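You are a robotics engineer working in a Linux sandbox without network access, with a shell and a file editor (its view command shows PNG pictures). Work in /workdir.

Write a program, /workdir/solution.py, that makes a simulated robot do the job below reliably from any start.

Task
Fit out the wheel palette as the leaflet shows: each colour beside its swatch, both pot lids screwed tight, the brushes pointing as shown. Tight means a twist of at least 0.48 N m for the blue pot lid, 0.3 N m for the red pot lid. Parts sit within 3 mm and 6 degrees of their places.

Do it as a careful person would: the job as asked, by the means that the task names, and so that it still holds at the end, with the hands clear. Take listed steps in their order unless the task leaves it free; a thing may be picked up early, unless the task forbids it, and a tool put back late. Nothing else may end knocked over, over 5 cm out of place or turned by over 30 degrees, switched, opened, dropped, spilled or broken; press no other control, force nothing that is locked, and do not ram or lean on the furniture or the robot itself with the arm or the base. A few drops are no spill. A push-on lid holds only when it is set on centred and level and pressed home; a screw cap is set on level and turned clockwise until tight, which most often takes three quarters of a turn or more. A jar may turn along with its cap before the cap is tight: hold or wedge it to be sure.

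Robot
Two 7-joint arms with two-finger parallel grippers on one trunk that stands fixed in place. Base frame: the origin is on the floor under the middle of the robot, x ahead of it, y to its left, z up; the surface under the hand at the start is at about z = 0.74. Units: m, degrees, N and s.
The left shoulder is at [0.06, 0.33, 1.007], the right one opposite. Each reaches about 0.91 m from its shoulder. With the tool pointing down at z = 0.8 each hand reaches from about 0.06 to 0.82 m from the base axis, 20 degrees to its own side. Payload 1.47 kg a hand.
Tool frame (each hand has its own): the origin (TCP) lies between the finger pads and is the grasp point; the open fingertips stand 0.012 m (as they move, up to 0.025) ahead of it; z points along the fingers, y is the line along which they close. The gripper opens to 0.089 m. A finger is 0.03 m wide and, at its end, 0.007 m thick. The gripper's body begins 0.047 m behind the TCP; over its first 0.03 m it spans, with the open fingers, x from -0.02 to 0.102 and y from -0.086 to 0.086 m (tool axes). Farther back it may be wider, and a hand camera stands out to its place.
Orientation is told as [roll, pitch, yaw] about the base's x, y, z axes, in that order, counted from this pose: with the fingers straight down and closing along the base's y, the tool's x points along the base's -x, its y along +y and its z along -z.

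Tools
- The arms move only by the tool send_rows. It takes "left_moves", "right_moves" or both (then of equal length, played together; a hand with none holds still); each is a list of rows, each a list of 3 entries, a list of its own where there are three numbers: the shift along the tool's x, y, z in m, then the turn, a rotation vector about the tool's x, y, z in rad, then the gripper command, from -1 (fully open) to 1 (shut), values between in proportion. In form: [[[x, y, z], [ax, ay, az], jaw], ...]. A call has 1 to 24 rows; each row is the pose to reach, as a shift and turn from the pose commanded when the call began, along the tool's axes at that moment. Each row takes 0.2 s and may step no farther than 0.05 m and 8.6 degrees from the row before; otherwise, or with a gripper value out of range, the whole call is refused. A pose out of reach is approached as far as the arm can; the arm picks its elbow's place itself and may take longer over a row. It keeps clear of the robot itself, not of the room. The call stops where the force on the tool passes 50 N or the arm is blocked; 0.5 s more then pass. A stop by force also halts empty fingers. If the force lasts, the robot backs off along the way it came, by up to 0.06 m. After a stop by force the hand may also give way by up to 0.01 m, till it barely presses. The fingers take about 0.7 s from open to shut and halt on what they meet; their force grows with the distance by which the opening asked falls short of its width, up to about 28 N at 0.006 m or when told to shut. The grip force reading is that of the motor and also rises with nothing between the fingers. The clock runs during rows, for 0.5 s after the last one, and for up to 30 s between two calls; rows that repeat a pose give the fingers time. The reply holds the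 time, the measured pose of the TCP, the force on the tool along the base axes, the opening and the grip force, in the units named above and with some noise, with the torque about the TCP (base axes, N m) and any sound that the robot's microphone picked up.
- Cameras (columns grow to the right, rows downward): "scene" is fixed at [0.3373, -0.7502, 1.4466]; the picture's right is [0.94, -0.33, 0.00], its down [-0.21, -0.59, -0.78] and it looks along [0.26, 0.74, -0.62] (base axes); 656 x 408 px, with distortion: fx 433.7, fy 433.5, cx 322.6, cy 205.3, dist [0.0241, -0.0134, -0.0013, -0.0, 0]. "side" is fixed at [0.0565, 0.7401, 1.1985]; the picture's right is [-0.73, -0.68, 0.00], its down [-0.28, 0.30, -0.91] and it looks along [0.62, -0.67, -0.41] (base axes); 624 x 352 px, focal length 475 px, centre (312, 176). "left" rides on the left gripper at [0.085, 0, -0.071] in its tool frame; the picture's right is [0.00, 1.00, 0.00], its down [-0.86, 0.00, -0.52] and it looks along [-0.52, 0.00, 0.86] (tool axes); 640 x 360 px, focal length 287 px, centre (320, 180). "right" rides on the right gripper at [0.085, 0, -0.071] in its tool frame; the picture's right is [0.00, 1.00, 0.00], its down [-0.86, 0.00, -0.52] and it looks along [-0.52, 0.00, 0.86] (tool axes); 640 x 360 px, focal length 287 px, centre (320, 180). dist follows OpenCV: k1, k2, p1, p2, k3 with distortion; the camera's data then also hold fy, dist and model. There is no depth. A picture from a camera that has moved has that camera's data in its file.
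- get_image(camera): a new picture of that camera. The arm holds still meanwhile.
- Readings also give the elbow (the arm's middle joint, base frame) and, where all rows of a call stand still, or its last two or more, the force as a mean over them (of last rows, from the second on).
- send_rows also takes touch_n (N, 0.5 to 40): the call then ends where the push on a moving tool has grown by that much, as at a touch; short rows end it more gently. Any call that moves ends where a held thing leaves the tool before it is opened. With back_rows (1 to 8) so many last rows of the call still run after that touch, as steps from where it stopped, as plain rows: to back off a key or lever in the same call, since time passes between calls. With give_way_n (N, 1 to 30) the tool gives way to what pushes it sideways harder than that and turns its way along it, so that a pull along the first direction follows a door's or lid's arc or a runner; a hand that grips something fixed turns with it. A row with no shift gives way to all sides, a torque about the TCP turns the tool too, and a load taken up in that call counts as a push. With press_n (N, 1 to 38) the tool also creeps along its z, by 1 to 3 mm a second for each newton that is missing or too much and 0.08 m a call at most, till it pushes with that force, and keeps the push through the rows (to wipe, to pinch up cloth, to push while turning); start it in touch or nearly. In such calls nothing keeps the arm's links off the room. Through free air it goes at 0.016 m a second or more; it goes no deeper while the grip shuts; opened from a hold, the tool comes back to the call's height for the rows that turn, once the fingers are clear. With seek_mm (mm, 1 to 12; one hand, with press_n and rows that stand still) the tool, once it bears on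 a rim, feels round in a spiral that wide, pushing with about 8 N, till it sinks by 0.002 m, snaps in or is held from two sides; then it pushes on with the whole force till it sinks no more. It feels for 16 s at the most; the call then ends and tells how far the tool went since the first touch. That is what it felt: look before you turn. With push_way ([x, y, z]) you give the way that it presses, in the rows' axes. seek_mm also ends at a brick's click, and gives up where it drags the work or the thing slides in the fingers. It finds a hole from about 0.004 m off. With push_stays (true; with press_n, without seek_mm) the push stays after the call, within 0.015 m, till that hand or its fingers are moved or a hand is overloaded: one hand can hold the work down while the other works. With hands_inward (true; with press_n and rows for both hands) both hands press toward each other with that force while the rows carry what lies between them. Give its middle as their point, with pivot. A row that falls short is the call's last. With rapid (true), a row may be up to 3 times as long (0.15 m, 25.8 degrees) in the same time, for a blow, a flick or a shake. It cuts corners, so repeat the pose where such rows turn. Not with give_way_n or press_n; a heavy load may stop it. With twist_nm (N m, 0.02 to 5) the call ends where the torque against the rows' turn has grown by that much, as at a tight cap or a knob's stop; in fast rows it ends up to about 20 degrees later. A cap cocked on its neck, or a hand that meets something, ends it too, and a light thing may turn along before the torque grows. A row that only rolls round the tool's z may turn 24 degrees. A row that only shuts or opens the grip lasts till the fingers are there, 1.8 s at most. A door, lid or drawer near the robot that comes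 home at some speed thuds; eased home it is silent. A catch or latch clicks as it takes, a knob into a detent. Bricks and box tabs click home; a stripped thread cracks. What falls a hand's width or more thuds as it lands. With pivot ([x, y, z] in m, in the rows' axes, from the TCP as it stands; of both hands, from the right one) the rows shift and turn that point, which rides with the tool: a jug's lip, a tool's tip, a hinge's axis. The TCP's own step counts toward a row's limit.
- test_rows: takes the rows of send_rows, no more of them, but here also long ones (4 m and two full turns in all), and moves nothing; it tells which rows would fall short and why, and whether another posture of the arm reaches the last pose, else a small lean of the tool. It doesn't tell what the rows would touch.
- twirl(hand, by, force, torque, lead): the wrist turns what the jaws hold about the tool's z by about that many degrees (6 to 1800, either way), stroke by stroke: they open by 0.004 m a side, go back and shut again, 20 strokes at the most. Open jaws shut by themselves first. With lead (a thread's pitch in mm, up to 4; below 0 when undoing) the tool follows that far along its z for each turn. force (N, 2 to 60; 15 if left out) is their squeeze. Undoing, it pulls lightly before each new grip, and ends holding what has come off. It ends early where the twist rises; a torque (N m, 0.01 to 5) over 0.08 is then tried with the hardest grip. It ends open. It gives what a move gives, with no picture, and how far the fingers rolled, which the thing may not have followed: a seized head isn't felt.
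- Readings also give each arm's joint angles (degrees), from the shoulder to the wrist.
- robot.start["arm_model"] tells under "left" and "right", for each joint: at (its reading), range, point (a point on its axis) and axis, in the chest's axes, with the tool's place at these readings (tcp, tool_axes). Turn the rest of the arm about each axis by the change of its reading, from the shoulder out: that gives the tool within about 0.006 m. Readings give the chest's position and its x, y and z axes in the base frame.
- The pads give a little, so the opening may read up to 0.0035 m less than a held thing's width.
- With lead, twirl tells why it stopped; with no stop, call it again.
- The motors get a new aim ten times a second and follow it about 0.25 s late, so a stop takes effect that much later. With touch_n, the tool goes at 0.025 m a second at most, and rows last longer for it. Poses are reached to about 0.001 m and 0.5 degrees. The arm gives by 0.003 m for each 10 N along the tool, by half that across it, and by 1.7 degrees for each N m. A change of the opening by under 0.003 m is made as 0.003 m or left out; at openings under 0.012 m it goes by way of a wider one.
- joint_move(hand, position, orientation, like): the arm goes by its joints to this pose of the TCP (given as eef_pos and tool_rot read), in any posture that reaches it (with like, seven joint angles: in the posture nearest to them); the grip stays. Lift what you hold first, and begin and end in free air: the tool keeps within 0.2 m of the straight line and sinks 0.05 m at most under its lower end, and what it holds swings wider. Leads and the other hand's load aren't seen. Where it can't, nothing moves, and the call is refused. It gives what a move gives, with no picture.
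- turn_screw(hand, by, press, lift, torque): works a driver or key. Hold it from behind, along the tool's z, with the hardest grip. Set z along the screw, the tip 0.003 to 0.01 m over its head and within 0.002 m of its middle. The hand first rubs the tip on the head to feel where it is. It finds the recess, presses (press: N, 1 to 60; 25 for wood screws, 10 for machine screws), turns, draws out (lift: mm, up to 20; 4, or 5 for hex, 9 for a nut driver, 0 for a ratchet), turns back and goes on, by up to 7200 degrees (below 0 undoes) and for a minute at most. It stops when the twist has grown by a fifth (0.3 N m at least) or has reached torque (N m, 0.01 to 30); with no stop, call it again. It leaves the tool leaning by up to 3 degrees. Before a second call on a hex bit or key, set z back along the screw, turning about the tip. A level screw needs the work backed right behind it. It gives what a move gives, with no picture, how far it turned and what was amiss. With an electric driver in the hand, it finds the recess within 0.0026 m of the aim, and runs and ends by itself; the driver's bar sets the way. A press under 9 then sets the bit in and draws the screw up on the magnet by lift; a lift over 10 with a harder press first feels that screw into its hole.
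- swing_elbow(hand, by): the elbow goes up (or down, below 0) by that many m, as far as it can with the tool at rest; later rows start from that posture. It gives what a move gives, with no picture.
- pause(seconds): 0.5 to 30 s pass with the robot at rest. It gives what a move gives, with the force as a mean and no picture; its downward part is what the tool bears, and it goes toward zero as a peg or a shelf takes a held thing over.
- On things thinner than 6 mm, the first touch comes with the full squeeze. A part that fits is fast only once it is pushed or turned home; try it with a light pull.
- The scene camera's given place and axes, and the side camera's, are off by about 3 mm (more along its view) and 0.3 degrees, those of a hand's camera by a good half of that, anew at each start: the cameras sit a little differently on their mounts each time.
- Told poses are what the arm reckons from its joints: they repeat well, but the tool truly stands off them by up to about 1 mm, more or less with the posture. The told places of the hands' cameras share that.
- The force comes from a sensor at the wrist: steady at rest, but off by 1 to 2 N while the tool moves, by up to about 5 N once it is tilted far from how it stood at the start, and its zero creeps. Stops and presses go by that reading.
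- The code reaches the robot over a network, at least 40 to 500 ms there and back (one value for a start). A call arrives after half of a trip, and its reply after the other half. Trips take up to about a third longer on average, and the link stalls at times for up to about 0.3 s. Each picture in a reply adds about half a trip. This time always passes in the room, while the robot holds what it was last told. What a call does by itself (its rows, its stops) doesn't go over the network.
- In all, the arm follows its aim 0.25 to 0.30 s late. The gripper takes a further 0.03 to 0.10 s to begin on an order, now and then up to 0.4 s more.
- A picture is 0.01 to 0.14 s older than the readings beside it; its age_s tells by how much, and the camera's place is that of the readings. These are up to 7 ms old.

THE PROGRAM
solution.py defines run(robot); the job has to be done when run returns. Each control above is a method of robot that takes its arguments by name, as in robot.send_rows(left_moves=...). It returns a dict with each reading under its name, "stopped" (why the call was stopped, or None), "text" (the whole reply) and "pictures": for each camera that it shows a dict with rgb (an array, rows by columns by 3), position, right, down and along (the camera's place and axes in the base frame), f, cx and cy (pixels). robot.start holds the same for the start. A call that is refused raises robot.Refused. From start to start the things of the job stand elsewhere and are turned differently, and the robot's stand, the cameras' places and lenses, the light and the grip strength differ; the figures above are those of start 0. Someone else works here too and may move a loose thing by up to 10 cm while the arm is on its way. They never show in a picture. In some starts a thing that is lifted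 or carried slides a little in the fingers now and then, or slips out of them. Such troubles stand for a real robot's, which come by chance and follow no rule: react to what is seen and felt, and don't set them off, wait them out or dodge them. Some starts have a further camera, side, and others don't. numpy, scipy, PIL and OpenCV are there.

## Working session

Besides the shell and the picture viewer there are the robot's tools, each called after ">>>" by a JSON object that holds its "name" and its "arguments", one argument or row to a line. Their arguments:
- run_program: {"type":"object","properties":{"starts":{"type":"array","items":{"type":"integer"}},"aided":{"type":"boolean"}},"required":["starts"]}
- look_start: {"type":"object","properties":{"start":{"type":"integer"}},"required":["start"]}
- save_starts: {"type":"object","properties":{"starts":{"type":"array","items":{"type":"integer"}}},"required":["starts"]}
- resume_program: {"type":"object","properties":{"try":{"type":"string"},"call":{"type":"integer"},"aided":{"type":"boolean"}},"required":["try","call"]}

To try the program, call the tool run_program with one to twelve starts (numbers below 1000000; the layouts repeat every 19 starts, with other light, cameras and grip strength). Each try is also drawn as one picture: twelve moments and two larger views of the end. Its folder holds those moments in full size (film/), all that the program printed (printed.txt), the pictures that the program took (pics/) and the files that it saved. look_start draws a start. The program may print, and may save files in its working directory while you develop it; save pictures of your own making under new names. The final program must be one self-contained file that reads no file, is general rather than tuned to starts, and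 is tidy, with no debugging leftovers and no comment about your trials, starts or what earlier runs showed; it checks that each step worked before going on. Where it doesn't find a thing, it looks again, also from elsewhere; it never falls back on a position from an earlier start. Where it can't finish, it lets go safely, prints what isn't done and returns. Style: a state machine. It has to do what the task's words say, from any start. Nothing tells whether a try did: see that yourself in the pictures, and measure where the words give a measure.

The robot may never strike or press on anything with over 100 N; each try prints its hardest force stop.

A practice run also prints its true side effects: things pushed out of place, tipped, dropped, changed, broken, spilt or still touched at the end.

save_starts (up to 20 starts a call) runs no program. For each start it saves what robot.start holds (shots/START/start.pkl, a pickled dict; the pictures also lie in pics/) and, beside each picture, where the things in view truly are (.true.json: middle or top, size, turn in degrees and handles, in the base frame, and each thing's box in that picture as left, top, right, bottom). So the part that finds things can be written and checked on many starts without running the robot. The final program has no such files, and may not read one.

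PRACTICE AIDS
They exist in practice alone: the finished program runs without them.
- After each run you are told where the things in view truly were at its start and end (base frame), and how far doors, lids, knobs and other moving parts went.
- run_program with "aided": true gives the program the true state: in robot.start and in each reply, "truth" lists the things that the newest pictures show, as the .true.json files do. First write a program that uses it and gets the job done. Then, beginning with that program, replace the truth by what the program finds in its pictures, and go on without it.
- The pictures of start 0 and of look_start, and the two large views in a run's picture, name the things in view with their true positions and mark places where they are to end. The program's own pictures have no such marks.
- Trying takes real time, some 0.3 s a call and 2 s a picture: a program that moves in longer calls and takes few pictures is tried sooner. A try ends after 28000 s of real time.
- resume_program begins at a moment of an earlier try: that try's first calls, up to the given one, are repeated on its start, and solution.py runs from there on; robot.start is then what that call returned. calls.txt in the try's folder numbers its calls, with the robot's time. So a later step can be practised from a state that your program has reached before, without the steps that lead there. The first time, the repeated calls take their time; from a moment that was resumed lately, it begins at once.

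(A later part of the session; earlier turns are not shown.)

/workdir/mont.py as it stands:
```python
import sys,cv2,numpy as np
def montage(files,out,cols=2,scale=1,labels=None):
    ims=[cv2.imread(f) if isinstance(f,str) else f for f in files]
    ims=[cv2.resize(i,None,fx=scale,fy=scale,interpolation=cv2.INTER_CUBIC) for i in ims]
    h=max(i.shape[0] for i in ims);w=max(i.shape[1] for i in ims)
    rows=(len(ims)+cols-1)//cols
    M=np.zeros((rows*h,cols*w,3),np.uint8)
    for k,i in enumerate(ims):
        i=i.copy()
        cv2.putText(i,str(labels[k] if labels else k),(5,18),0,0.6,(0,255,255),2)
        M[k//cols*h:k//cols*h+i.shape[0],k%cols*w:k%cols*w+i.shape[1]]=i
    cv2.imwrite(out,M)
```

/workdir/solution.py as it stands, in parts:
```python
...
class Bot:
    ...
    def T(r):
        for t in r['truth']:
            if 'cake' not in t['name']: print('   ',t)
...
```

View /workdir/v/a.png

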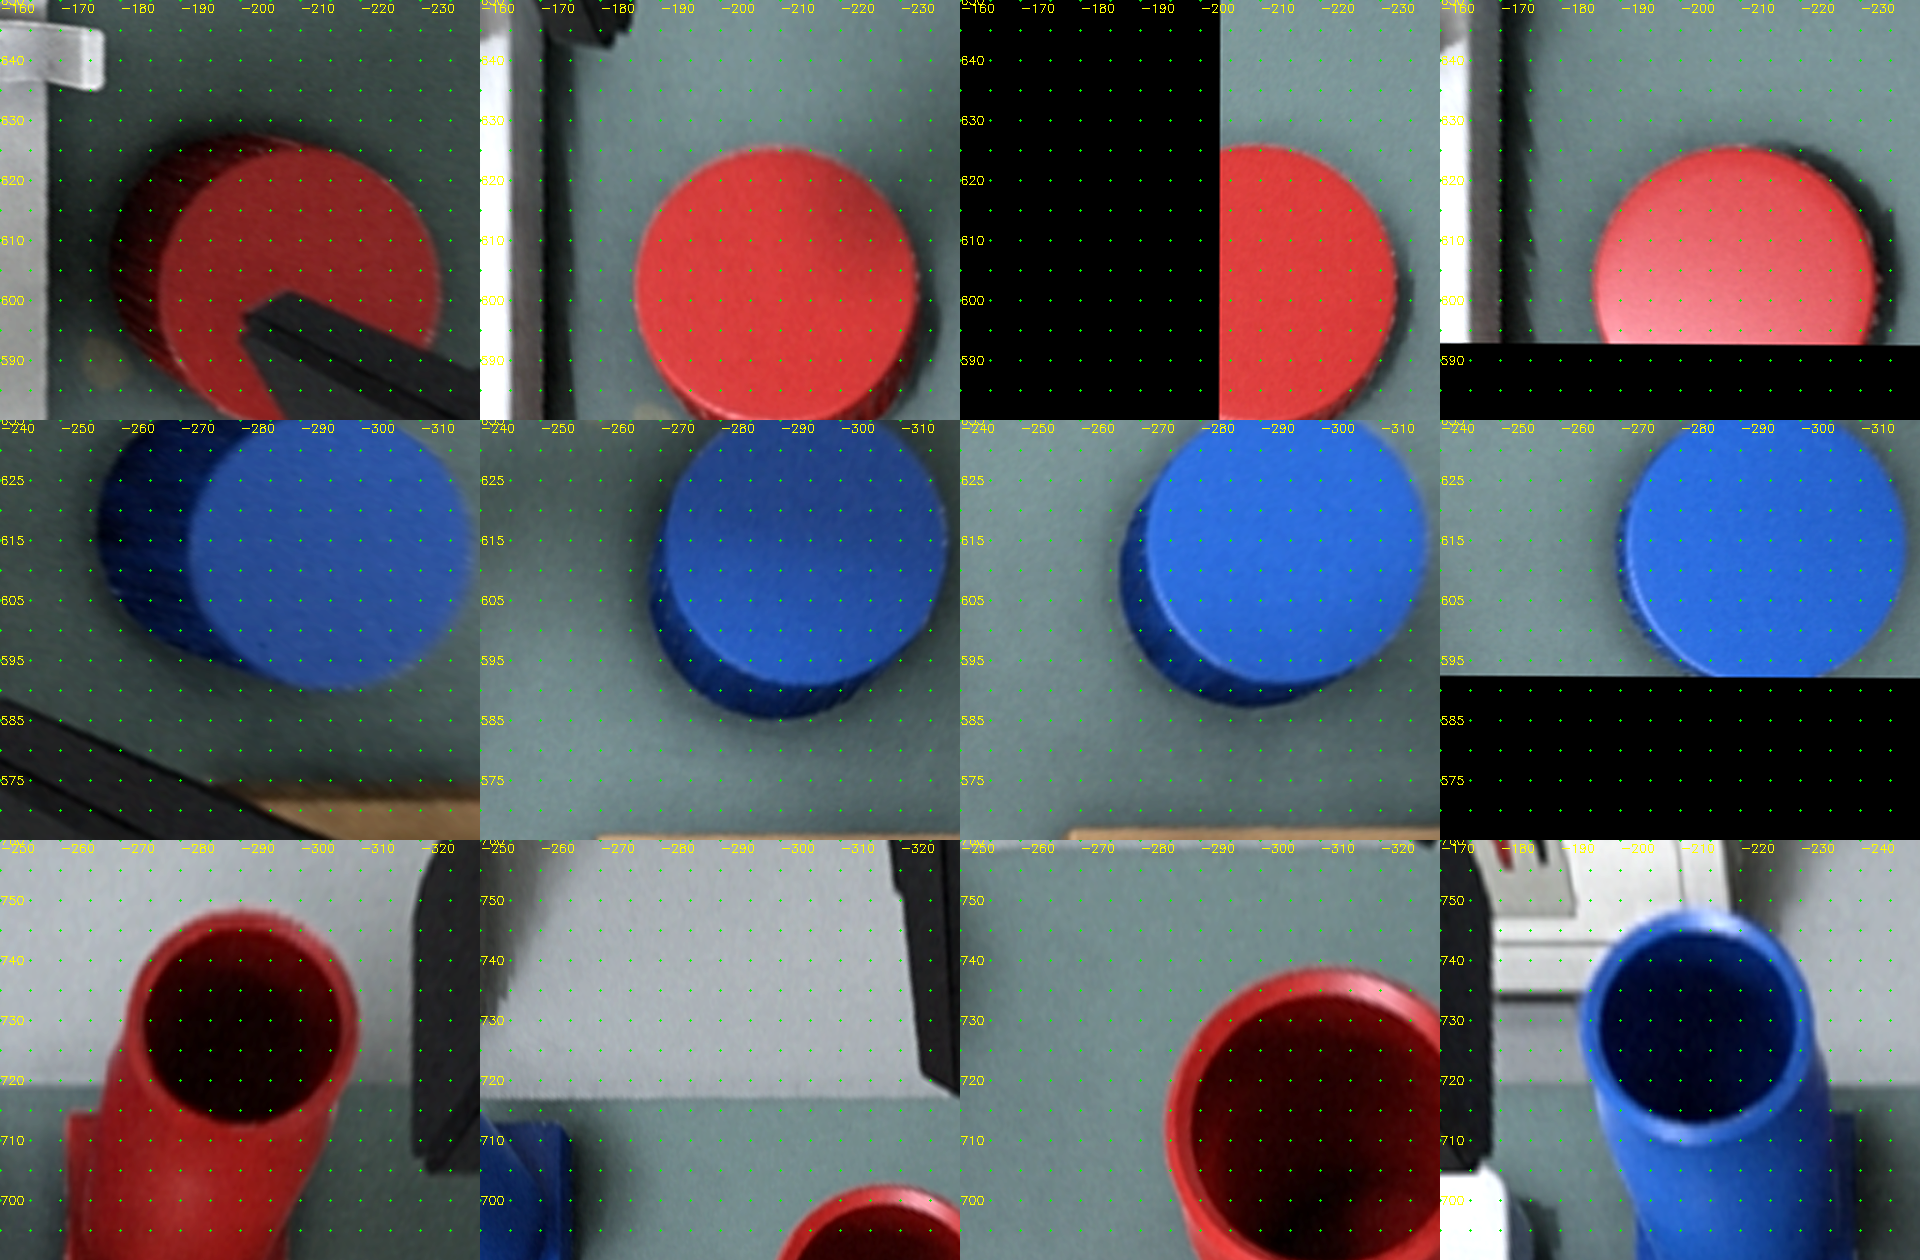

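View /workdir/v/b.png

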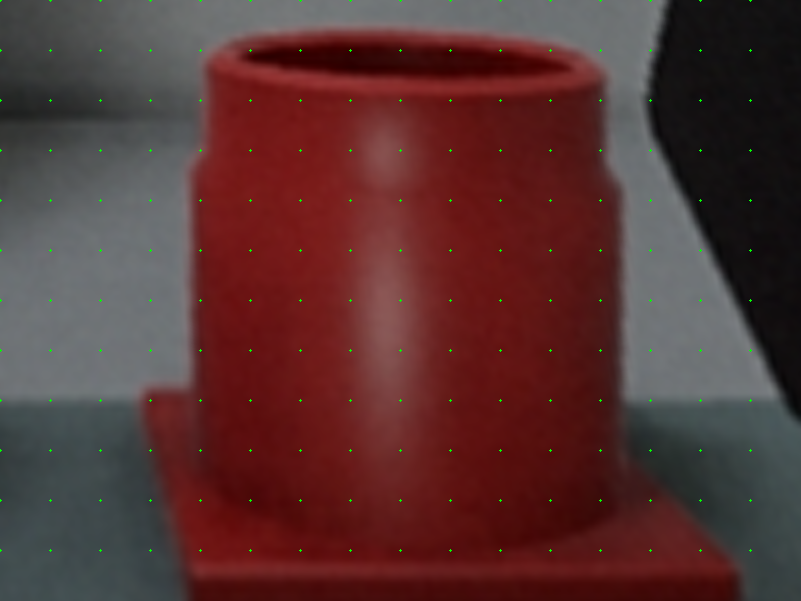

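```bash
cd /workdir
cat > lib0.py <<'E'
import numpy as np, cv2, pickle
from scipy.spatial.transform import Rotation as Rot
R0=np.diag([-1.,1.,-1.])
def rpy(r,p,y): return Rot.from_euler('xyz',[r,p,y],degrees=True).as_matrix()@R0
def J(w): return float(np.clip(1-2*w/0.0888,-1,1))
def tip(w): return 0.012+0.055*(np.sqrt(1-((w/2-0.0089)/0.055)**2)-0.7643)
class Bot:
    def __init__(s,robot):
        s.r=robot; s.last=robot.start; s.jaw={'left':-1.,'right':-1.}; s.cmd={h:s.pose(h) for h in s.jaw}
    def pose(s,h):
        return np.array(s.last[h+'_eef_pos']), rpy(*s.last[h+'_tool_rot'])
    def show(s,h,tag=''):
        l=s.last
        extra={k:v for k,v in l.items() if not (k.startswith(('left','right','chest')) or k in('text','time_s','stopped','pictures','truth'))}
        print(tag,l['time_s'],l[h+'_eef_pos'],l[h+'_tool_rot'],'F',l[h+'_ft_force'],'M',l[h+'_moment'],'w',l[h+'_width'],l[h+'_finger_force'],'j7',l[h+'_joint angles'][6],(l['stopped'] or '')[:200],extra or '')
    def go(s,h,p,R=None,jaw=None,step=0.045,astep=8.0,hold=0,**kw):
        p=np.array(p,float)
        for it in range(6):
            p0,Rc=s.cmd[h]
            if R is None: R=Rc
            if jaw is not None: s.jaw[h]=jaw
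            d=Rc.T@(p-p0); w=Rot.from_matrix(Rc.T@R).as_rotvec()
            n=int(max(1,np.ceil(np.linalg.norm(d)/step),np.ceil(np.degrees(np.linalg.norm(w))/astep)))
            m=min(n,24)
            rows=[[list(d*min(k,n)/n),list(w*min(k,n)/n),s.jaw[h]] for k in range(1,min(n+hold,24)+1)]
            s.last=s.r.send_rows(**{h+'_moves':rows},**kw)
            s.cmd[h]=(p0+Rc@d*m/n,Rc@Rot.from_rotvec(w*m/n).as_matrix())
            if s.last['stopped']:
                k=np.clip((s.pose(h)[0]-p0)@Rc@d/(d@d+1e-12),0,1)
                s.cmd[h]=(p0+Rc@d*k,Rc@Rot.from_rotvec(w*k).as_matrix())
            if n<=24 or s.last['stopped']: break
        s.show(h,'go %s'%np.round(p,4))
        return s.last
    def grip(s,h,w): return s.go(h,*s.cmd[h],jaw=J(w))
    def pause(s,h,t=0.5):
        s.last=s.r.pause(seconds=t); s.show(h,'pause')
    def pic(s,c):
        r=s.r.get_image(camera=c)
        return r
E
cat lib0.py > solution.py; cat >> solution.py <<'E'
def run(robot):
    b=Bot(robot);h='right'
    b.go('left',[0.35,0.45,1.05],rpy(0,0,0))
    b.go(h,[0.728,-0.213,0.85],rpy(0,0,0),jaw=J(0.056))
    b.pause(h);b.pause(h)
    for d in(0.0003,0.0006,0.001,0):
        b.go(h,[0.728+d,-0.213+d,0.85],hold=1)
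    b.pic(h)
    b.go(h,[0.728,-0.213,0.748+0.02+tip(0.042)],touch_n=5)
    b.grip(h,0); b.pic(h)
    b.go(h,[0.728,-0.213,0.85]); b.pause(h)
    b.go(h,[0.695,-0.078,0.85])
    b.go(h,[0.695,-0.078,0.762+0.012+0.02+tip(0.042)],hold=2); b.pic(h)
    b.go(h,[0.695,-0.078,0.762-0.003+0.02+tip(0.042)],touch_n=4,step=0.003); b.pause(h); b.pic(h)
    b.grip(h,0.052)
    b.go(h,[0.695,-0.078,0.86]); b.pic(h)
    b.go(h,[0.6145,-0.294,0.86],rpy(0,0,-20),jaw=J(0.06))
    b.go(h,[0.6145,-0.294,0.748+0.003+tip(0.046)],touch_n=5)
    b.grip(h,0); b.pic(h)
    b.go(h,[0.6145,-0.294,0.86])
    b.go(h,[0.695,-0.078,0.86],rpy(0,0,0))
    b.go(h,[0.695,-0.078,0.807+0.006+0.003+tip(0.046)],hold=2); b.pic(h)
    b.go(h,[0.695,-0.078,0.807-0.012+0.003+tip(0.046)],touch_n=4,step=0.002); b.pause(h); b.pic(h)
    b.last=robot.twirl(hand=h,by=720,force=15,torque=0.55,lead=3); print(b.last['text']); b.pic(h)
E
```

```text
(no output)
```

>>> {"name": "run_program", "arguments": {
  "starts": [0],
  "aided": true
}}

```text
start 0: the program ran to its end; ended at 87 s after 36 calls; force stops 0; side effects: none; picture: runs/005_start0/film.png
truly, at the start (base frame, m): wheel palette middle [0.623, 0.0, 0.765], turned -90.0 degrees; green colour cake middle [0.464, 0.387, 0.756], turned -77.0 degrees; pink colour cake middle [0.385, 0.199, 0.748], turned -1.0 degrees; black colour cake middle [0.465, 0.301, 0.756], turned -41.0 degrees; yellow colour cake middle [0.582, 0.39, 0.756], turned -34.0 degrees; blue colour cake middle [0.578, 0.284, 0.756], turned -94.0 degrees; brown colour cake middle [0.572, 0.199, 0.756], turned 35.0 degrees; red colour cake middle [0.759, 0.277, 0.756], turned 159.0 degrees; grey colour cake middle [0.633, 0.289, 0.756], turned 90.0 degrees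; teal colour cake middle [0.65, 0.336, 0.756], turned -114.0 degrees; orange colour cake middle [0.687, 0.401, 0.754], turned 148.0 degrees; beige colour cake middle [0.686, 0.249, 0.756], turned 62.0 degrees; purple colour cake middle [0.739, 0.404, 0.753], turned 170.0 degrees; mixing cup middle [0.693, -0.394, 0.759], turned 113.0 degrees; masking tape roll middle [0.457, -0.121, 0.757], turned -173.0 degrees; blue water pot middle [0.728, -0.213, 0.77], turned -90.0 degrees
truly, at the end (base frame, m): wheel palette middle [0.623, 0.0, 0.765], turned -90.0 degrees; green colour cake middle [0.464, 0.387, 0.756], turned -77.0 degrees; pink colour cake middle [0.385, 0.199, 0.748], turned -1.0 degrees; black colour cake middle [0.465, 0.301, 0.756], turned -41.0 degrees; yellow colour cake middle [0.582, 0.39, 0.756], turned -34.0 degrees; blue colour cake middle [0.578, 0.284, 0.756], turned -94.0 degrees; brown colour cake middle [0.572, 0.199, 0.756], turned 35.0 degrees; red colour cake middle [0.759, 0.277, 0.756], turned 159.0 degrees; grey colour cake middle [0.633, 0.289, 0.756], turned 90.0 degrees; teal colour cake middle [0.65, 0.336, 0.756], turned -114.0 degrees; orange colour cake middle [0.687, 0.402, 0.754], turned 148.0 degrees; beige colour cake middle [0.686, 0.249, 0.756], turned 62.0 degrees; purple colour cake middle [0.739, 0.404, 0.753], turned 170.0 degrees; mixing cup middle [0.693, -0.394, 0.759], turned 113.0 degrees; masking tape roll middle [0.457, -0.121, 0.757], turned -173.0 degrees; blue water pot middle [0.694, -0.078, 0.784], turned -89.0 degrees
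 0.1, 0.0] M [-0.01, -0.04, 0.0] w 0.0516 0.0 j7 -162.8  
go [ 0.695 -0.078  0.86 ] 29.5 [0.6949, -0.0783, 0.8604] [0.0, 0.0, 0.0] F [0.0, 0.1, 0.2] M [-0.02, -0.01, -0.01] w 0.0516 0.0 j7 -162.1  
go [ 0.6145 -0.294   0.86  ] 32.5 [0.6147, -0.2936, 0.8601] [0.2, 0.2, -20.0] F [-0.1, -0.1, 0.0] M [0.01, -0.02, 0.0] w 0.0596 0.1 j7 -162.6  
go [ 0.6145 -0.294   0.7741] 37.5 [0.615, -0.2938, 0.7737] [0.2, 0.2, -20.0] F [0.0, -0.1, -0.1] M [0.02, -0.01, 0.0] w 0.0596 0.1 j7 -165.5  
go [ 0.6145 -0.294   0.7741] 39.2 [0.615, -0.2938, 0.7738] [0.2, 0.2, -20.0] F [0.1, -0.2, -0.1] M [0.04, 0.0, 0.0] w 0.0468 28.3 j7 -165.5  
go [ 0.6145 -0.294   0.86  ] 40.7 [0.6134, -0.2941, 0.8592] [0.1, 0.3, -20.0] F [0.1, 0.2, -0.6] M [-0.02, 0.01, -0.01] w 0.0468 27.7 j7 -162.5  
go [ 0.695 -0.078  0.86 ] 43.0 [0.6948, -0.0776, 0.8598] [-0.1, -0.2, 0.0] F [0.1, -0.2, -0.1] M [0.03, 0.0, 0.01] w 0.0468 27.8 j7 -162.2  
go [ 0.695  -0.078   0.8391] 44.3 [0.6948, -0.078, 0.8389] [-0.1, -0.1, -0.1] F [0.0, 0.0, -0.1] M [0.01, 0.0, 0.0] w 0.0468 27.8 j7 -162.2  
go [ 0.695  -0.078   0.8211] 47.2 [0.6952, -0.0779, 0.8291] [-0.1, -0.1, -0.1] F [-0.1, 0.0, 0.7] M [0.0, 0.01, 0.0] w 0.0468 27.9 j7 -162.2 stopped in row 9 (right hand): the force on the tool changed by as much as was asked; the commanded pose now lies on the row's line, as far along as the tool got {'stopped in row 9 (right hand)': "the force on the tool changed by as much as was asked; the commanded pose now lies on the row's line, as far along as the tool got"}
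pause 48.4 [0.6952, -0.0779, 0.8291] [-0.1, -0.1, -0.1] F [-0.1, 0.1, 0.4] M [0.02, 0.01, 0.01] w 0.0468 27.3 j7 -162.2  
time_s: 87.1
left_eef_pos: [0.3502, 0.4503, 1.0501]
left_tool_rot: [0.0, 0.0, 0.0]
left_ft_force: [0.1, 0.3, -0.4]
left_mean force: [0.07, 0.16, -0.33]
left_moment: [-0.03, 0.02, 0.0]
left_width: 0.0888
left_finger_force: 0.1
left_joint angles: [42.9, -51.4, -42.6, 130.5, -32.0, 91.8, -168.2]
left_elbow: [-0.066, 0.495, 1.2199]
right_eef_pos: [0.6942, -0.0784, 0.8251]
right_tool_rot: [-0.2, -0.4, -119.1]
right_ft_force: [0.1, 0.0, 0.1]
right_mean force: [0.09, 0.11, -0.04]
right_moment: [0.01, 0.01, 0.0]
right_width: 0.0696
right_finger_force: 0.1
right_joint angles: [24.0, 52.6, -4.0, 62.0, 3.4, 66.0, -40.7]
right_elbow: [0.303, -0.2261, 1.144]
chest position: [-0.0001, -0.0, 1.007]
chest axes: [[1.0, 0.0, 0.0], [0.0, 1.0, 0.0], [0.0, 0.0, 1.0]]
fingers rolled: 518.0
strokes: 5
stopped: the twist at the wrist rose to the torque asked for
```

```bash
cd /workdir; head -17 runs/005_start0/printed.txt | cut -c1-175; python3 -c "
from mont import *
import glob
fs=sorted(glob.glob('runs/005_start0/pics/0*_right.png'))[1:]
ims=[cv2.rotate(cv2.imread(f),cv2.ROTATE_180) for f in fs]
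montage(ims,'v/a.png',3,1,labels=[f[-13:-4] for f in fs])
"
```

```text
go [0.35 0.45 1.05] 1.9 [0.3503, 0.45, 1.0491] [-0.2, -0.1, -0.1] F [-0.1, -0.6, 0.3] M [0.07, -0.03, 0.0] w 0.0888 0.0 j7 -168.2  
go [ 0.728 -0.213  0.85 ] 5.0 [0.7282, -0.2125, 0.8502] [0.0, 0.1, 0.0] F [-0.4, 0.1, -0.1] M [-0.01, -0.06, 0.0] w 0.056 0.0 j7 -175.3  
pause 6.2 [0.7282, -0.2123, 0.8506] [0.0, 0.0, 0.0] F [-0.1, -0.1, -0.1] M [0.01, -0.02, -0.01] w 0.056 0.1 j7 -175.2  
pause 7.4 [0.7282, -0.2123, 0.8506] [0.0, 0.0, 0.0] F [-0.1, -0.2, -0.2] M [0.03, -0.02, 0.0] w 0.056 0.2 j7 -175.2  
go [ 0.7283 -0.2127  0.85  ] 9.3 [0.7279, -0.2131, 0.8492] [0.0, 0.1, 0.0] F [0.0, -0.3, 0.0] M [0.04, -0.02, 0.0] w 0.056 0.0 j7 -175.3  
go [ 0.7286 -0.2124  0.85  ] 10.4 [0.7287, -0.2127, 0.8498] [0.0, 0.0, 0.0] F [0.1, -0.1, 0.1] M [0.03, 0.02, 0.0] w 0.056 0.0 j7 -175.3  
go [ 0.729 -0.212  0.85 ] 11.6 [0.7291, -0.2115, 0.8495] [0.0, 0.0, 0.0] F [-0.2, -0.1, -0.1] M [0.03, -0.03, -0.01] w 0.056 0.0 j7 -175.2  
go [ 0.728 -0.213  0.85 ] 12.7 [0.7284, -0.2131, 0.8496] [0.0, 0.0, 0.0] F [-0.2, -0.1, -0.1] M [0.02, -0.03, 0.0] w 0.056 0.1 j7 -175.3  
go [ 0.728  -0.213   0.7916] 16.1 [0.7278, -0.2133, 0.7916] [0.0, 0.0, 0.0] F [0.0, -0.1, 0.0] M [0.01, 0.0, 0.0] w 0.056 0.1 j7 -175.5  
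go [ 0.728  -0.213   0.7916] 17.2 [0.7278, -0.2134, 0.7915] [0.0, 0.0, 0.0] F [0.1, 0.0, 0.2] M [0.0, 0.01, 0.0] w 0.0408 28.0 j7 -175.5  
go [ 0.728 -0.213  0.85 ] 18.6 [0.7278, -0.2129, 0.8499] [0.0, 0.1, 0.0] F [0.2, 0.0, -0.4] M [-0.01, 0.02, 0.01] w 0.0408 28.5 j7 -174.6  
pause 19.9 [0.7281, -0.2129, 0.85] [0.0, 0.0, 0.0] F [0.2, 0.0, -0.4] M [0.01, 0.02, 0.01] w 0.0408 27.9 j7 -174.7  
go [ 0.695 -0.078  0.85 ] 21.6 [0.6951, -0.0778, 0.8497] [0.0, 0.0, 0.0] F [0.1, -0.1, -0.4] M [0.02, 0.01, 0.0] w 0.0408 28.2 j7 -161.7  
go [ 0.695  -0.078   0.8176] 22.9 [0.6949, -0.078, 0.8181] [0.0, 0.0, 0.0] F [0.0, -0.2, -0.3] M [0.03, 0.0, 0.0] w 0.0408 27.3 j7 -162.8  
go [ 0.695  -0.078   0.8026] 25.5 [0.6953, -0.0783, 0.8057] [0.0, 0.1, 0.0] F [0.0, -0.1, 0.3] M [-0.01, 0.03, 0.0] w 0.0408 28.1 j7 -162.8 stopped in row 6 (right hand): the 
pause 26.8 [0.6953, -0.0782, 0.8057] [0.0, 0.1, 0.0] F [0.0, 0.0, -0.1] M [-0.03, 0.01, 0.0] w 0.0408 27.8 j7 -162.8  
go [ 0.695  -0.078   0.8057] 28.2 [0.6953, -0.0782, 0.8056] [0.0, 0.1, 0.0] F [-0.2, 0.1, 0.0] M [-0.01, -0.04, 0.0] w 0.0516 0.0 j7 -162.8  
```

View /workdir/v/a.png

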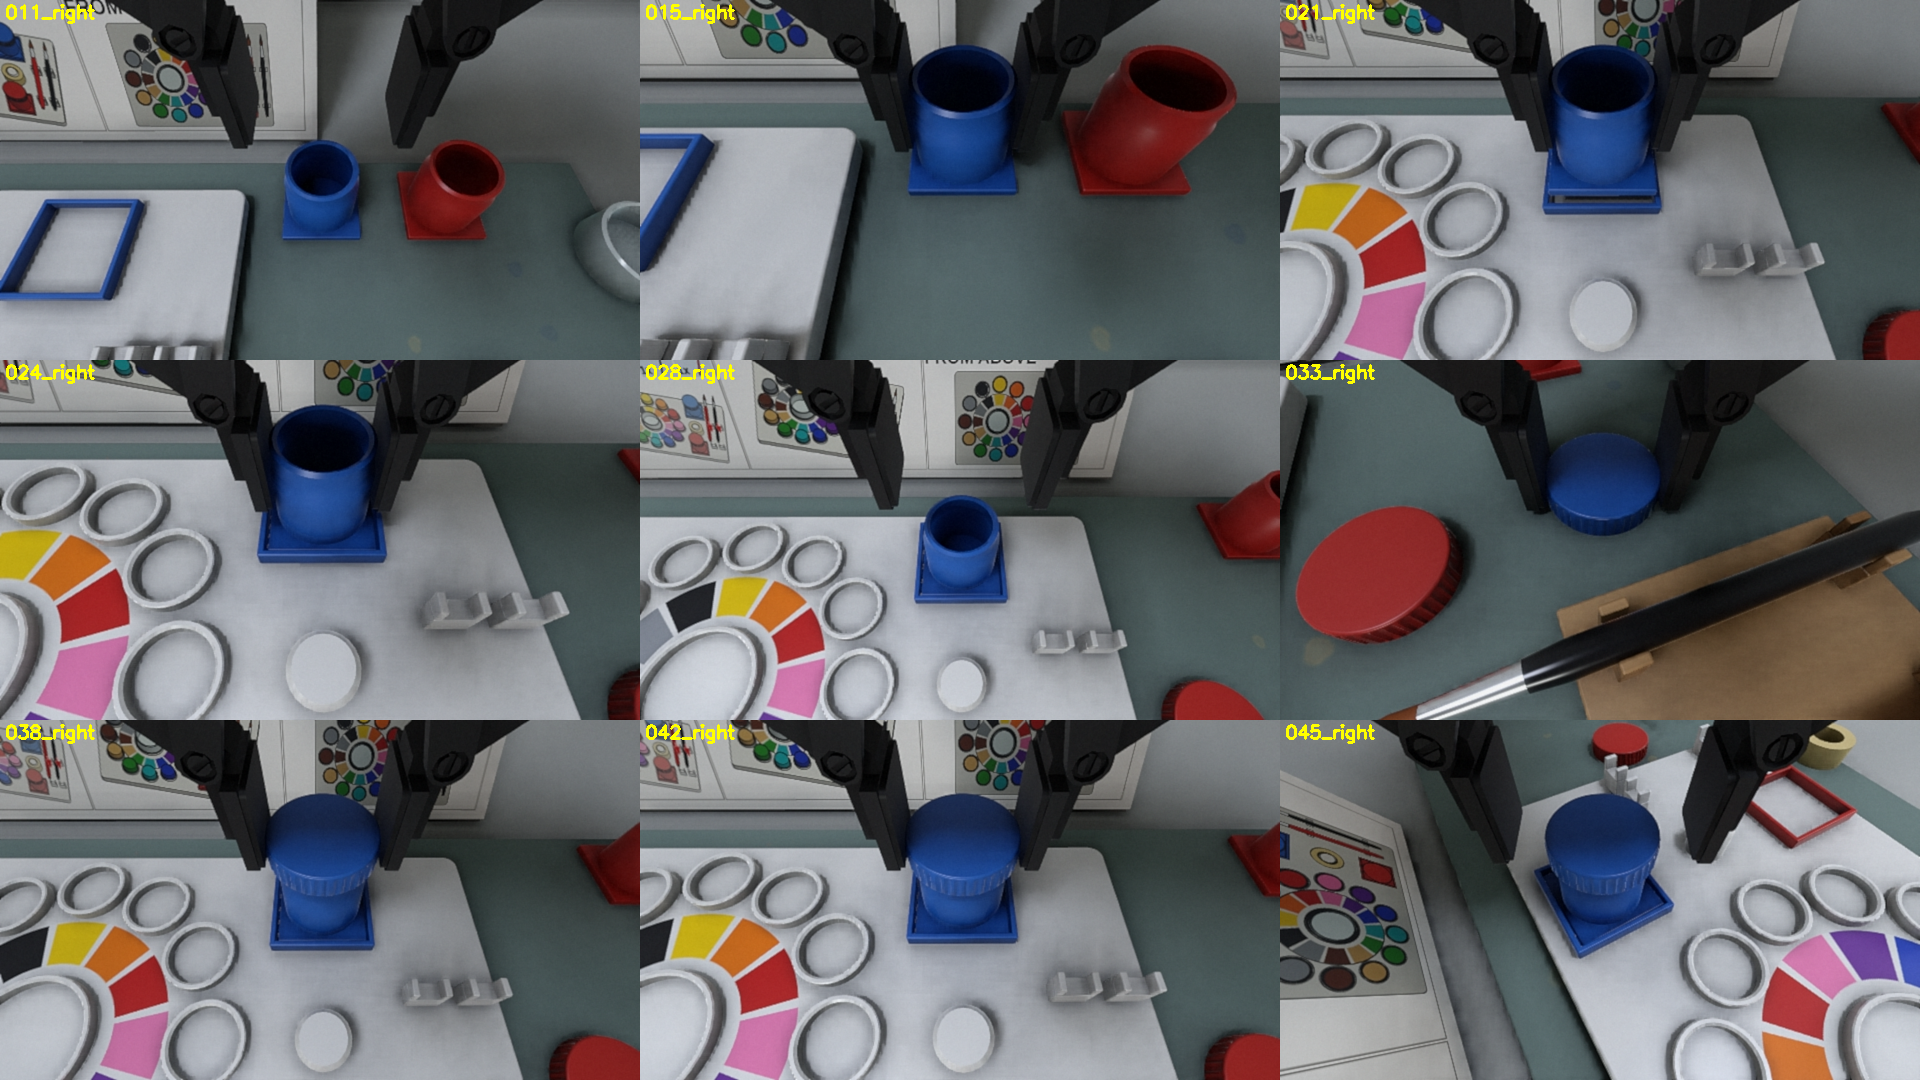

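```bash
cd /workdir
tail -8 runs/005_start0/calls.txt; cat lib0.py > solution.py; cat >> solution.py <<'E'
def run(robot):
    b=Bot(robot);h='right';b.jaw[h]=1
    p,R=b.cmd[h]; p=np.array([0.695,-0.078,p[2]]); z0=p[2]
    tot=0
    def turn(y,dy,**kw):
        b.go(h,[p[0],p[1],z0-0.003*(tot+dy)/360],rpy(0,0,y),astep=20,**kw)
    for k in range(4):
        turn(-30*(k+1),30); tot+=30
    for s in range(5):
        b.grip(h,0.055); turn(0,0); b.grip(h,0)
        for k in range(1,9):
            turn(-15*k,15,twist_nm=0.1); 
            if b.last['stopped']: break
            tot+=15
        if b.last['stopped']: break
    y=b.last[h+'_tool_rot'][2]
    print('total',tot)
    for k in range(1,30):
        turn(y-2*k,0,hold=2)
        if abs(b.last[h+'_moment'][2])>0.9: break
    print(b.last['text'])
    b.pause(h,1);b.pic(h)
    b.grip(h,0.055);b.pic(h)
E
```

```text
29 43.0 s send_rows
30 44.3 s send_rows
31 44.5 s get_image
32 47.2 s send_rows
33 48.4 s pause
34 48.7 s get_image
35 87.1 s twirl
36 87.3 s get_image
```

>>> {"name": "resume_program", "arguments": {
  "try": "runs/005_start0",
  "call": 33,
  "aided": true
}}

```text
start 0: the program ran to its end; ended at 113 s after 55 calls; force stops 0; side effects: none; picture: runs/006_start0/film.png
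truly, at the start (base frame, m): wheel palette middle [0.623, 0.0, 0.765], turned -90.0 degrees; green colour cake middle [0.464, 0.387, 0.756], turned -77.0 degrees; pink colour cake middle [0.385, 0.199, 0.748], turned -1.0 degrees; black colour cake middle [0.465, 0.301, 0.756], turned -41.0 degrees; yellow colour cake middle [0.582, 0.39, 0.756], turned -34.0 degrees; blue colour cake middle [0.578, 0.284, 0.756], turned -94.0 degrees; brown colour cake middle [0.572, 0.199, 0.756], turned 35.0 degrees; red colour cake middle [0.759, 0.277, 0.756], turned 159.0 degrees; grey colour cake middle [0.633, 0.289, 0.756], turned 90.0 degrees; teal colour cake middle [0.65, 0.336, 0.756], turned -114.0 degrees; orange colour cake middle [0.687, 0.401, 0.754], turned 148.0 degrees; beige colour cake middle [0.686, 0.249, 0.756], turned 62.0 degrees; purple colour cake middle [0.739, 0.404, 0.753], turned 170.0 degrees; mixing cup middle [0.693, -0.394, 0.759], turned 113.0 degrees; masking tape roll middle [0.457, -0.121, 0.757], turned -173.0 degrees; blue water pot middle [0.728, -0.213, 0.77], turned -90.0 degrees
truly, at the end (base frame, m): wheel palette middle [0.623, 0.0, 0.765], turned -90.0 degrees; green colour cake middle [0.464, 0.387, 0.756], turned -77.0 degrees; pink colour cake middle [0.385, 0.199, 0.748], turned -1.0 degrees; black colour cake middle [0.465, 0.301, 0.756], turned -41.0 degrees; yellow colour cake middle [0.582, 0.39, 0.756], turned -34.0 degrees; blue colour cake middle [0.578, 0.284, 0.756], turned -94.0 degrees; brown colour cake middle [0.572, 0.199, 0.756], turned 35.0 degrees; red colour cake middle [0.759, 0.277, 0.756], turned 159.0 degrees; grey colour cake middle [0.633, 0.289, 0.756], turned 90.0 degrees; teal colour cake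 middle [0.65, 0.336, 0.756], turned -114.0 degrees; orange colour cake middle [0.687, 0.402, 0.753], turned 148.0 degrees; beige colour cake middle [0.686, 0.249, 0.756], turned 62.0 degrees; purple colour cake middle [0.739, 0.404, 0.753], turned 170.0 degrees; mixing cup middle [0.693, -0.394, 0.759], turned 113.0 degrees; masking tape roll middle [0.457, -0.121, 0.757], turned -173.0 degrees; blue water pot middle [0.695, -0.078, 0.784], turned -91.0 degrees
stopped in row 1 (right hand): the torque grew by the amount asked; the commanded pose is now the measured one {'stopped in row 1 (right hand)': 'the torque grew by the amount asked; the commanded pose is now the measured one'}
total 510
go [ 0.695  -0.078   0.8246] 99.7 [0.6947, -0.0779, 0.8253] [0.0, 0.2, -53.9] F [0.0, -0.1, -0.2] M [-0.03, 0.0, 0.7] w 0.0468 27.7 j7 -111.7  
go [ 0.695  -0.078   0.8246] 101.0 [0.6947, -0.0779, 0.8253] [0.0, 0.2, -55.8] F [0.1, -0.1, -0.2] M [-0.05, -0.02, 0.77] w 0.0468 27.2 j7 -109.9  
go [ 0.695  -0.078   0.8246] 102.4 [0.6947, -0.0778, 0.8253] [0.0, 0.1, -57.4] F [0.0, -0.1, -0.2] M [-0.06, -0.02, 0.83] w 0.0468 28.1 j7 -108.3  
go [ 0.695  -0.078   0.8246] 103.7 [0.6947, -0.0778, 0.8252] [0.0, 0.1, -59.4] F [0.1, -0.2, -0.1] M [-0.06, -0.02, 0.87] w 0.0468 28.1 j7 -106.4  
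go [ 0.695  -0.078   0.8246] 105.0 [0.6947, -0.0777, 0.8252] [0.0, 0.0, -61.7] F [-0.1, -0.3, -0.4] M [-0.03, -0.04, 0.86] w 0.0468 27.7 j7 -104.2  
go [ 0.695  -0.078   0.8246] 106.4 [0.6947, -0.0777, 0.8251] [-0.1, 0.0, -63.5] F [0.2, -0.6, -0.3] M [0.0, 0.02, 0.88] w 0.0468 27.9 j7 -102.5  
go [ 0.695  -0.078   0.8246] 107.7 [0.6947, -0.0775, 0.825] [-0.1, 0.0, -65.5] F [-0.1, -0.2, -0.2] M [-0.01, 0.0, 0.86] w 0.0464 27.9 j7 -100.5  
go [ 0.695  -0.078   0.8246] 109.0 [0.6947, -0.0774, 0.825] [-0.1, 0.0, -67.4] F [0.2, -0.1, -0.1] M [-0.01, 0.04, 0.94] w 0.0464 27.4 j7 -98.7  
time_s: 109.0
left_eef_pos: [0.3501, 0.4502, 1.05]
left_tool_rot: [0.0, 0.0, 0.0]
left_ft_force: [0.3, 0.3, 0.1]
left_mean force: [0.29, 0.24, 0.11]
left_moment: [-0.05, 0.04, 0.0]
left_width: 0.0888
left_finger_force: 0.0
left_joint angles: [42.9, -51.4, -42.6, 130.5, -32.0, 91.8, -168.2]
left_elbow: [-0.066, 0.495, 1.22]
right_eef_pos: [0.6947, -0.0774, 0.825]
right_tool_rot: [-0.1, 0.0, -67.4]
right_ft_force: [0.2, -0.1, -0.1]
right_mean force: [0.19, -0.16, -0.16]
right_moment: [-0.01, 0.04, 0.94]
right_width: 0.0464
right_finger_force: 27.4
right_joint angles: [32.9, 54.0, -19.8, 62.0, 17.4, 66.8, -98.7]
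right_elbow: [0.2931, -0.2001, 1.139]
right joints allow a turn about the tool's z of: [280.0, -90.0]
chest position: [-0.0001, -0.0, 1.007]
chest axes: [[1.0, 0.0, 0.0], [0.0, 1.0, 0.0], [0.0, 0.0, 1.0]]
pause 110.7 [0.6947, -0.0774, 0.825] [-0.1, 0.0, -67.5] F [0.2, 0.0, -0.2] M [-0.01, 0.04, 0.92] w 0.0464 27.7 j7 -98.7  
go [ 0.695  -0.078   0.8246] 112.3 [0.6948, -0.0784, 0.8255] [-0.1, 0.0, -69.0] F [0.1, 0.0, -0.2] M [0.0, 0.01, 0.0] w 0.0556 0.1 j7 -97.3
```

```bash
cd /workdir; grep "^go" runs/006_start0/printed.txt | cut -c29-150 | awk 'NR<=8 || NR%3==0 || NR>36' | head -32
```

```text
 49.7 [0.6957, -0.0786, 0.8291] [0.1, 0.2, -29.8] F [1.2, -0.2, -0.3] M [-0.03, -0.13, 0.04] w 0.0468 27.4 j7 -134.2  
 50.8 [0.6951, -0.0786, 0.8284] [0.0, 0.1, -59.9] F [1.7, -0.9, -0.1] M [-0.05, -0.07, 0.05] w 0.0468 27.8 j7 -105.8  
 51.9 [0.6949, -0.0788, 0.8282] [0.0, 0.0, -89.9] F [-0.1, -0.7, 0.1] M [-0.05, -0.03, 0.03] w 0.0468 27.9 j7 -78.3  
 53.0 [0.6946, -0.0789, 0.828] [-0.2, 0.1, -120.0] F [-0.4, -1.0, -0.6] M [-0.11, -0.02, 0.03] w 0.0468 27.6 j7 -49.7  
 54.1 [0.6948, -0.0784, 0.8279] [-0.1, -0.1, -119.9] F [0.1, 0.2, -0.1] M [-0.03, 0.02, 0.0] w 0.0548 0.1 j7 -49.6  
 56.1 [0.6949, -0.0779, 0.8281] [0.0, 0.3, 0.4] F [0.1, -0.2, 0.0] M [0.01, 0.01, 0.0] w 0.0548 0.1 j7 -162.7  
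 58.0 [0.6947, -0.078, 0.8279] [0.0, 0.3, 0.2] F [0.0, -0.1, -0.1] M [0.0, 0.0, 0.0] w 0.0468 27.8 j7 -162.5  
 58.9 [0.6946, -0.0781, 0.8277] [0.0, 0.2, -14.8] F [-2.7, 0.0, 0.9] M [0.05, 0.14, 0.05] w 0.0468 27.7 j7 -148.3  
 59.8 [0.6948, -0.078, 0.8277] [0.0, 0.5, -30.0] F [-1.9, 0.5, -0.1] M [0.02, 0.09, 0.04] w 0.0468 27.2 j7 -134.0  
 62.7 [0.695, -0.0777, 0.8274] [-0.1, 0.3, -75.0] F [0.9, 1.1, 0.1] M [0.09, -0.07, 0.03] w 0.0468 27.6 j7 -92.5  
 65.8 [0.6953, -0.0779, 0.8271] [-0.2, 0.0, -119.8] F [0.7, 1.8, 0.0] M [0.1, -0.04, 0.05] w 0.0468 28.0 j7 -49.8  
 70.5 [0.6953, -0.0781, 0.8269] [-0.1, 0.3, 0.1] F [-0.1, 0.1, -0.1] M [0.01, -0.03, 0.0] w 0.0464 27.2 j7 -162.3  
 73.4 [0.6951, -0.0782, 0.8266] [0.0, 0.4, -44.8] F [-0.3, -0.1, 0.2] M [0.04, -0.03, 0.01] w 0.0464 27.9 j7 -120.0  
 76.3 [0.695, -0.0782, 0.826] [-0.1, 0.3, -90.1] F [0.1, 0.2, 0.0] M [0.02, 0.03, 0.04] w 0.0464 27.5 j7 -78.0  
 79.3 [0.6952, -0.0781, 0.8258] [-0.3, 0.0, -119.7] F [0.1, -0.1, 0.1] M [0.01, 0.0, 0.0] w 0.0552 0.1 j7 -49.7  
 83.9 [0.6953, -0.0782, 0.8261] [0.1, 0.0, -14.9] F [0.4, -0.4, -0.1] M [-0.01, -0.07, 0.04] w 0.0468 27.6 j7 -147.9  
 86.9 [0.6951, -0.0788, 0.8256] [0.1, 0.0, -59.9] F [0.0, -0.6, -0.1] M [0.0, -0.01, 0.02] w 0.0468 27.7 j7 -106.3  
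.6 [0.6949, -0.0787, 0.8253] [-0.1, -0.1, -104.9] F [-0.6, -0.4, -0.3] M [-0.01, 0.02, 0.03] w 0.0468 27.8 j7 -64.4  
 90.6 [0.6948, -0.0785, 0.8253] [-0.1, -0.3, -119.8] F [-0.7, -1.4, -0.2] M [-0.07, 0.01, 0.03] w 0.0468 27.7 j7 -50.0  
 91.8 [0.6948, -0.0785, 0.8252] [-0.1, -0.2, -119.7] F [0.1, 0.1, -0.4] M [-0.01, 0.0, -0.01] w 0.0548 0.0 j7 -50.2  
 93.7 [0.6949, -0.0787, 0.8254] [0.0, 0.1, 0.1] F [-0.2, 0.1, 0.0] M [0.0, -0.03, -0.01] w 0.0552 0.1 j7 -161.7  
 95.4 [0.6948, -0.0787, 0.8255] [0.0, 0.1, 0.2] F [-0.1, 0.1, -0.1] M [0.01, -0.02, 0.0] w 0.0468 28.3 j7 -161.8  
 96.3 [0.6947, -0.078, 0.8256] [0.1, 0.2, -14.9] F [0.1, -0.3, 0.0] M [0.01, -0.01, 0.03] w 0.0468 27.9 j7 -148.7  
 97.2 [0.6947, -0.078, 0.8254] [0.1, 0.2, -29.9] F [-0.1, 0.1, -0.1] M [-0.03, 0.01, 0.05] w 0.0468 28.0 j7 -134.5  
 98.4 [0.6947, -0.0779, 0.8253] [0.1, 0.2, -41.6] F [0.0, 0.2, -0.1] M [-0.02, 0.0, 0.01] w 0.0468 27.7 j7 -123.4 stopped 
 99.7 [0.6947, -0.0779, 0.8253] [0.0, 0.2, -53.9] F [0.0, -0.1, -0.2] M [-0.03, 0.0, 0.7] w 0.0468 27.7 j7 -111.7  
 101.0 [0.6947, -0.0779, 0.8253] [0.0, 0.2, -55.8] F [0.1, -0.1, -0.2] M [-0.05, -0.02, 0.77] w 0.0468 27.2 j7 -109.9  
 102.4 [0.6947, -0.0778, 0.8253] [0.0, 0.1, -57.4] F [0.0, -0.1, -0.2] M [-0.06, -0.02, 0.83] w 0.0468 28.1 j7 -108.3  
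 103.7 [0.6947, -0.0778, 0.8252] [0.0, 0.1, -59.4] F [0.1, -0.2, -0.1] M [-0.06, -0.02, 0.87] w 0.0468 28.1 j7 -106.4  
 105.0 [0.6947, -0.0777, 0.8252] [0.0, 0.0, -61.7] F [-0.1, -0.3, -0.4] M [-0.03, -0.04, 0.86] w 0.0468 27.7 j7 -104.2  
 106.4 [0.6947, -0.0777, 0.8251] [-0.1, 0.0, -63.5] F [0.2, -0.6, -0.3] M [0.0, 0.02, 0.88] w 0.0468 27.9 j7 -102.5  
 107.7 [0.6947, -0.0775, 0.825] [-0.1, 0.0, -65.5] F [-0.1, -0.2, -0.2] M [-0.01, 0.0, 0.86] w 0.0464 27.9 j7 -100.5  
```

>>> {"name": "save_starts", "arguments": {
  "starts": [19,20,21,22,23,24,25,26,27,28,29,30,31,32,33,34,35,36,37,38]
}}

```text
shots/19: start.pkl, pics/000_scene.true.json, pics/000_right.true.json, pics/000_left.true.json, pics/000_side.true.json
shots/20: start.pkl, pics/000_scene.true.json, pics/000_right.true.json, pics/000_left.true.json, pics/000_side.true.json
shots/21: start.pkl, pics/000_scene.true.json, pics/000_right.true.json, pics/000_left.true.json, pics/000_side.true.json
shots/22: start.pkl, pics/000_scene.true.json, pics/000_right.true.json, pics/000_left.true.json, pics/000_side.true.json
shots/23: start.pkl, pics/000_scene.true.json, pics/000_right.true.json, pics/000_left.true.json, pics/000_side.true.json
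shots/24: start.pkl, pics/000_scene.true.json, pics/000_right.true.json, pics/000_left.true.json, pics/000_side.true.json
shots/25: start.pkl, pics/000_scene.true.json, pics/000_right.true.json, pics/000_left.true.json, pics/000_side.true.json
shots/26: start.pkl, pics/000_scene.true.json, pics/000_right.true.json, pics/000_left.true.json, pics/000_side.true.json
shots/27: start.pkl, pics/000_scene.true.json, pics/000_right.true.json, pics/000_left.true.json, pics/000_side.true.json
shots/28: start.pkl, pics/000_scene.true.json, pics/000_right.true.json, pics/000_left.true.json, pics/000_side.true.json
shots/29: start.pkl, pics/000_scene.true.json, pics/000_right.true.json, pics/000_left.true.json, pics/000_side.true.json
shots/30: start.pkl, pics/000_scene.true.json, pics/000_right.true.json, pics/000_left.true.json, pics/000_side.true.json
shots/31: start.pkl, pics/000_scene.true.json, pics/000_right.true.json, pics/000_left.true.json, pics/000_side.true.json
shots/32: start.pkl, pics/000_scene.true.json, pics/000_right.true.json, pics/000_left.true.json, pics/000_side.true.json
shots/33: start.pkl, pics/000_scene.true.json, pics/000_right.true.json, pics/000_left.true.json, pics/000_side.true.json
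shots/34: start.pkl, pics/000_scene.true.json, pics/000_right.true.json, pics/000_left.true.json, pics/000_side.true.json
shots/35: start.pkl, pics/000_scene.true.json, pics/000_right.true.json, pics/000_left.true.json, pics/000_side.true.json
shots/36: start.pkl, pics/000_scene.true.json, pics/000_right.true.json, pics/000_left.true.json, pics/000_side.true.json
shots/37: start.pkl, pics/000_scene.true.json, pics/000_right.true.json, pics/000_left.true.json, pics/000_side.true.json
shots/38: start.pkl, pics/000_scene.true.json, pics/000_right.true.json, pics/000_left.true.json, pics/000_side.true.json
```

>>> {"name": "save_starts", "arguments": {
  "starts": [39,40,41,42,43,44,45,46,47,48,49,50,51,52,53,54,55,56,57,58]
}}

```text
shots/39: start.pkl, pics/000_scene.true.json, pics/000_right.true.json, pics/000_left.true.json, pics/000_side.true.json
shots/40: start.pkl, pics/000_scene.true.json, pics/000_right.true.json, pics/000_left.true.json, pics/000_side.true.json
shots/41: start.pkl, pics/000_scene.true.json, pics/000_right.true.json, pics/000_left.true.json, pics/000_side.true.json
shots/42: start.pkl, pics/000_scene.true.json, pics/000_right.true.json, pics/000_left.true.json, pics/000_side.true.json
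shots/43: start.pkl, pics/000_scene.true.json, pics/000_right.true.json, pics/000_left.true.json, pics/000_side.true.json
shots/44: start.pkl, pics/000_scene.true.json, pics/000_right.true.json, pics/000_left.true.json, pics/000_side.true.json
shots/45: start.pkl, pics/000_scene.true.json, pics/000_right.true.json, pics/000_left.true.json, pics/000_side.true.json
shots/46: start.pkl, pics/000_scene.true.json, pics/000_right.true.json, pics/000_left.true.json, pics/000_side.true.json
shots/47: start.pkl, pics/000_scene.true.json, pics/000_right.true.json, pics/000_left.true.json, pics/000_side.true.json
shots/48: start.pkl, pics/000_scene.true.json, pics/000_right.true.json, pics/000_left.true.json, pics/000_side.true.json
shots/49: start.pkl, pics/000_scene.true.json, pics/000_right.true.json, pics/000_left.true.json, pics/000_side.true.json
shots/50: start.pkl, pics/000_scene.true.json, pics/000_right.true.json, pics/000_left.true.json, pics/000_side.true.json
shots/51: start.pkl, pics/000_scene.true.json, pics/000_right.true.json, pics/000_left.true.json, pics/000_side.true.json
shots/52: start.pkl, pics/000_scene.true.json, pics/000_right.true.json, pics/000_left.true.json, pics/000_side.true.json
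shots/53: start.pkl, pics/000_scene.true.json, pics/000_right.true.json, pics/000_left.true.json, pics/000_side.true.json
shots/54: start.pkl, pics/000_scene.true.json, pics/000_right.true.json, pics/000_left.true.json, pics/000_side.true.json
shots/55: start.pkl, pics/000_scene.true.json, pics/000_right.true.json, pics/000_left.true.json, pics/000_side.true.json
shots/56: start.pkl, pics/000_scene.true.json, pics/000_right.true.json, pics/000_left.true.json, pics/000_side.true.json
shots/57: start.pkl, pics/000_scene.true.json, pics/000_right.true.json, pics/000_left.true.json, pics/000_side.true.json
shots/58: start.pkl, pics/000_scene.true.json, pics/000_right.true.json, pics/000_left.true.json, pics/000_side.true.json
```

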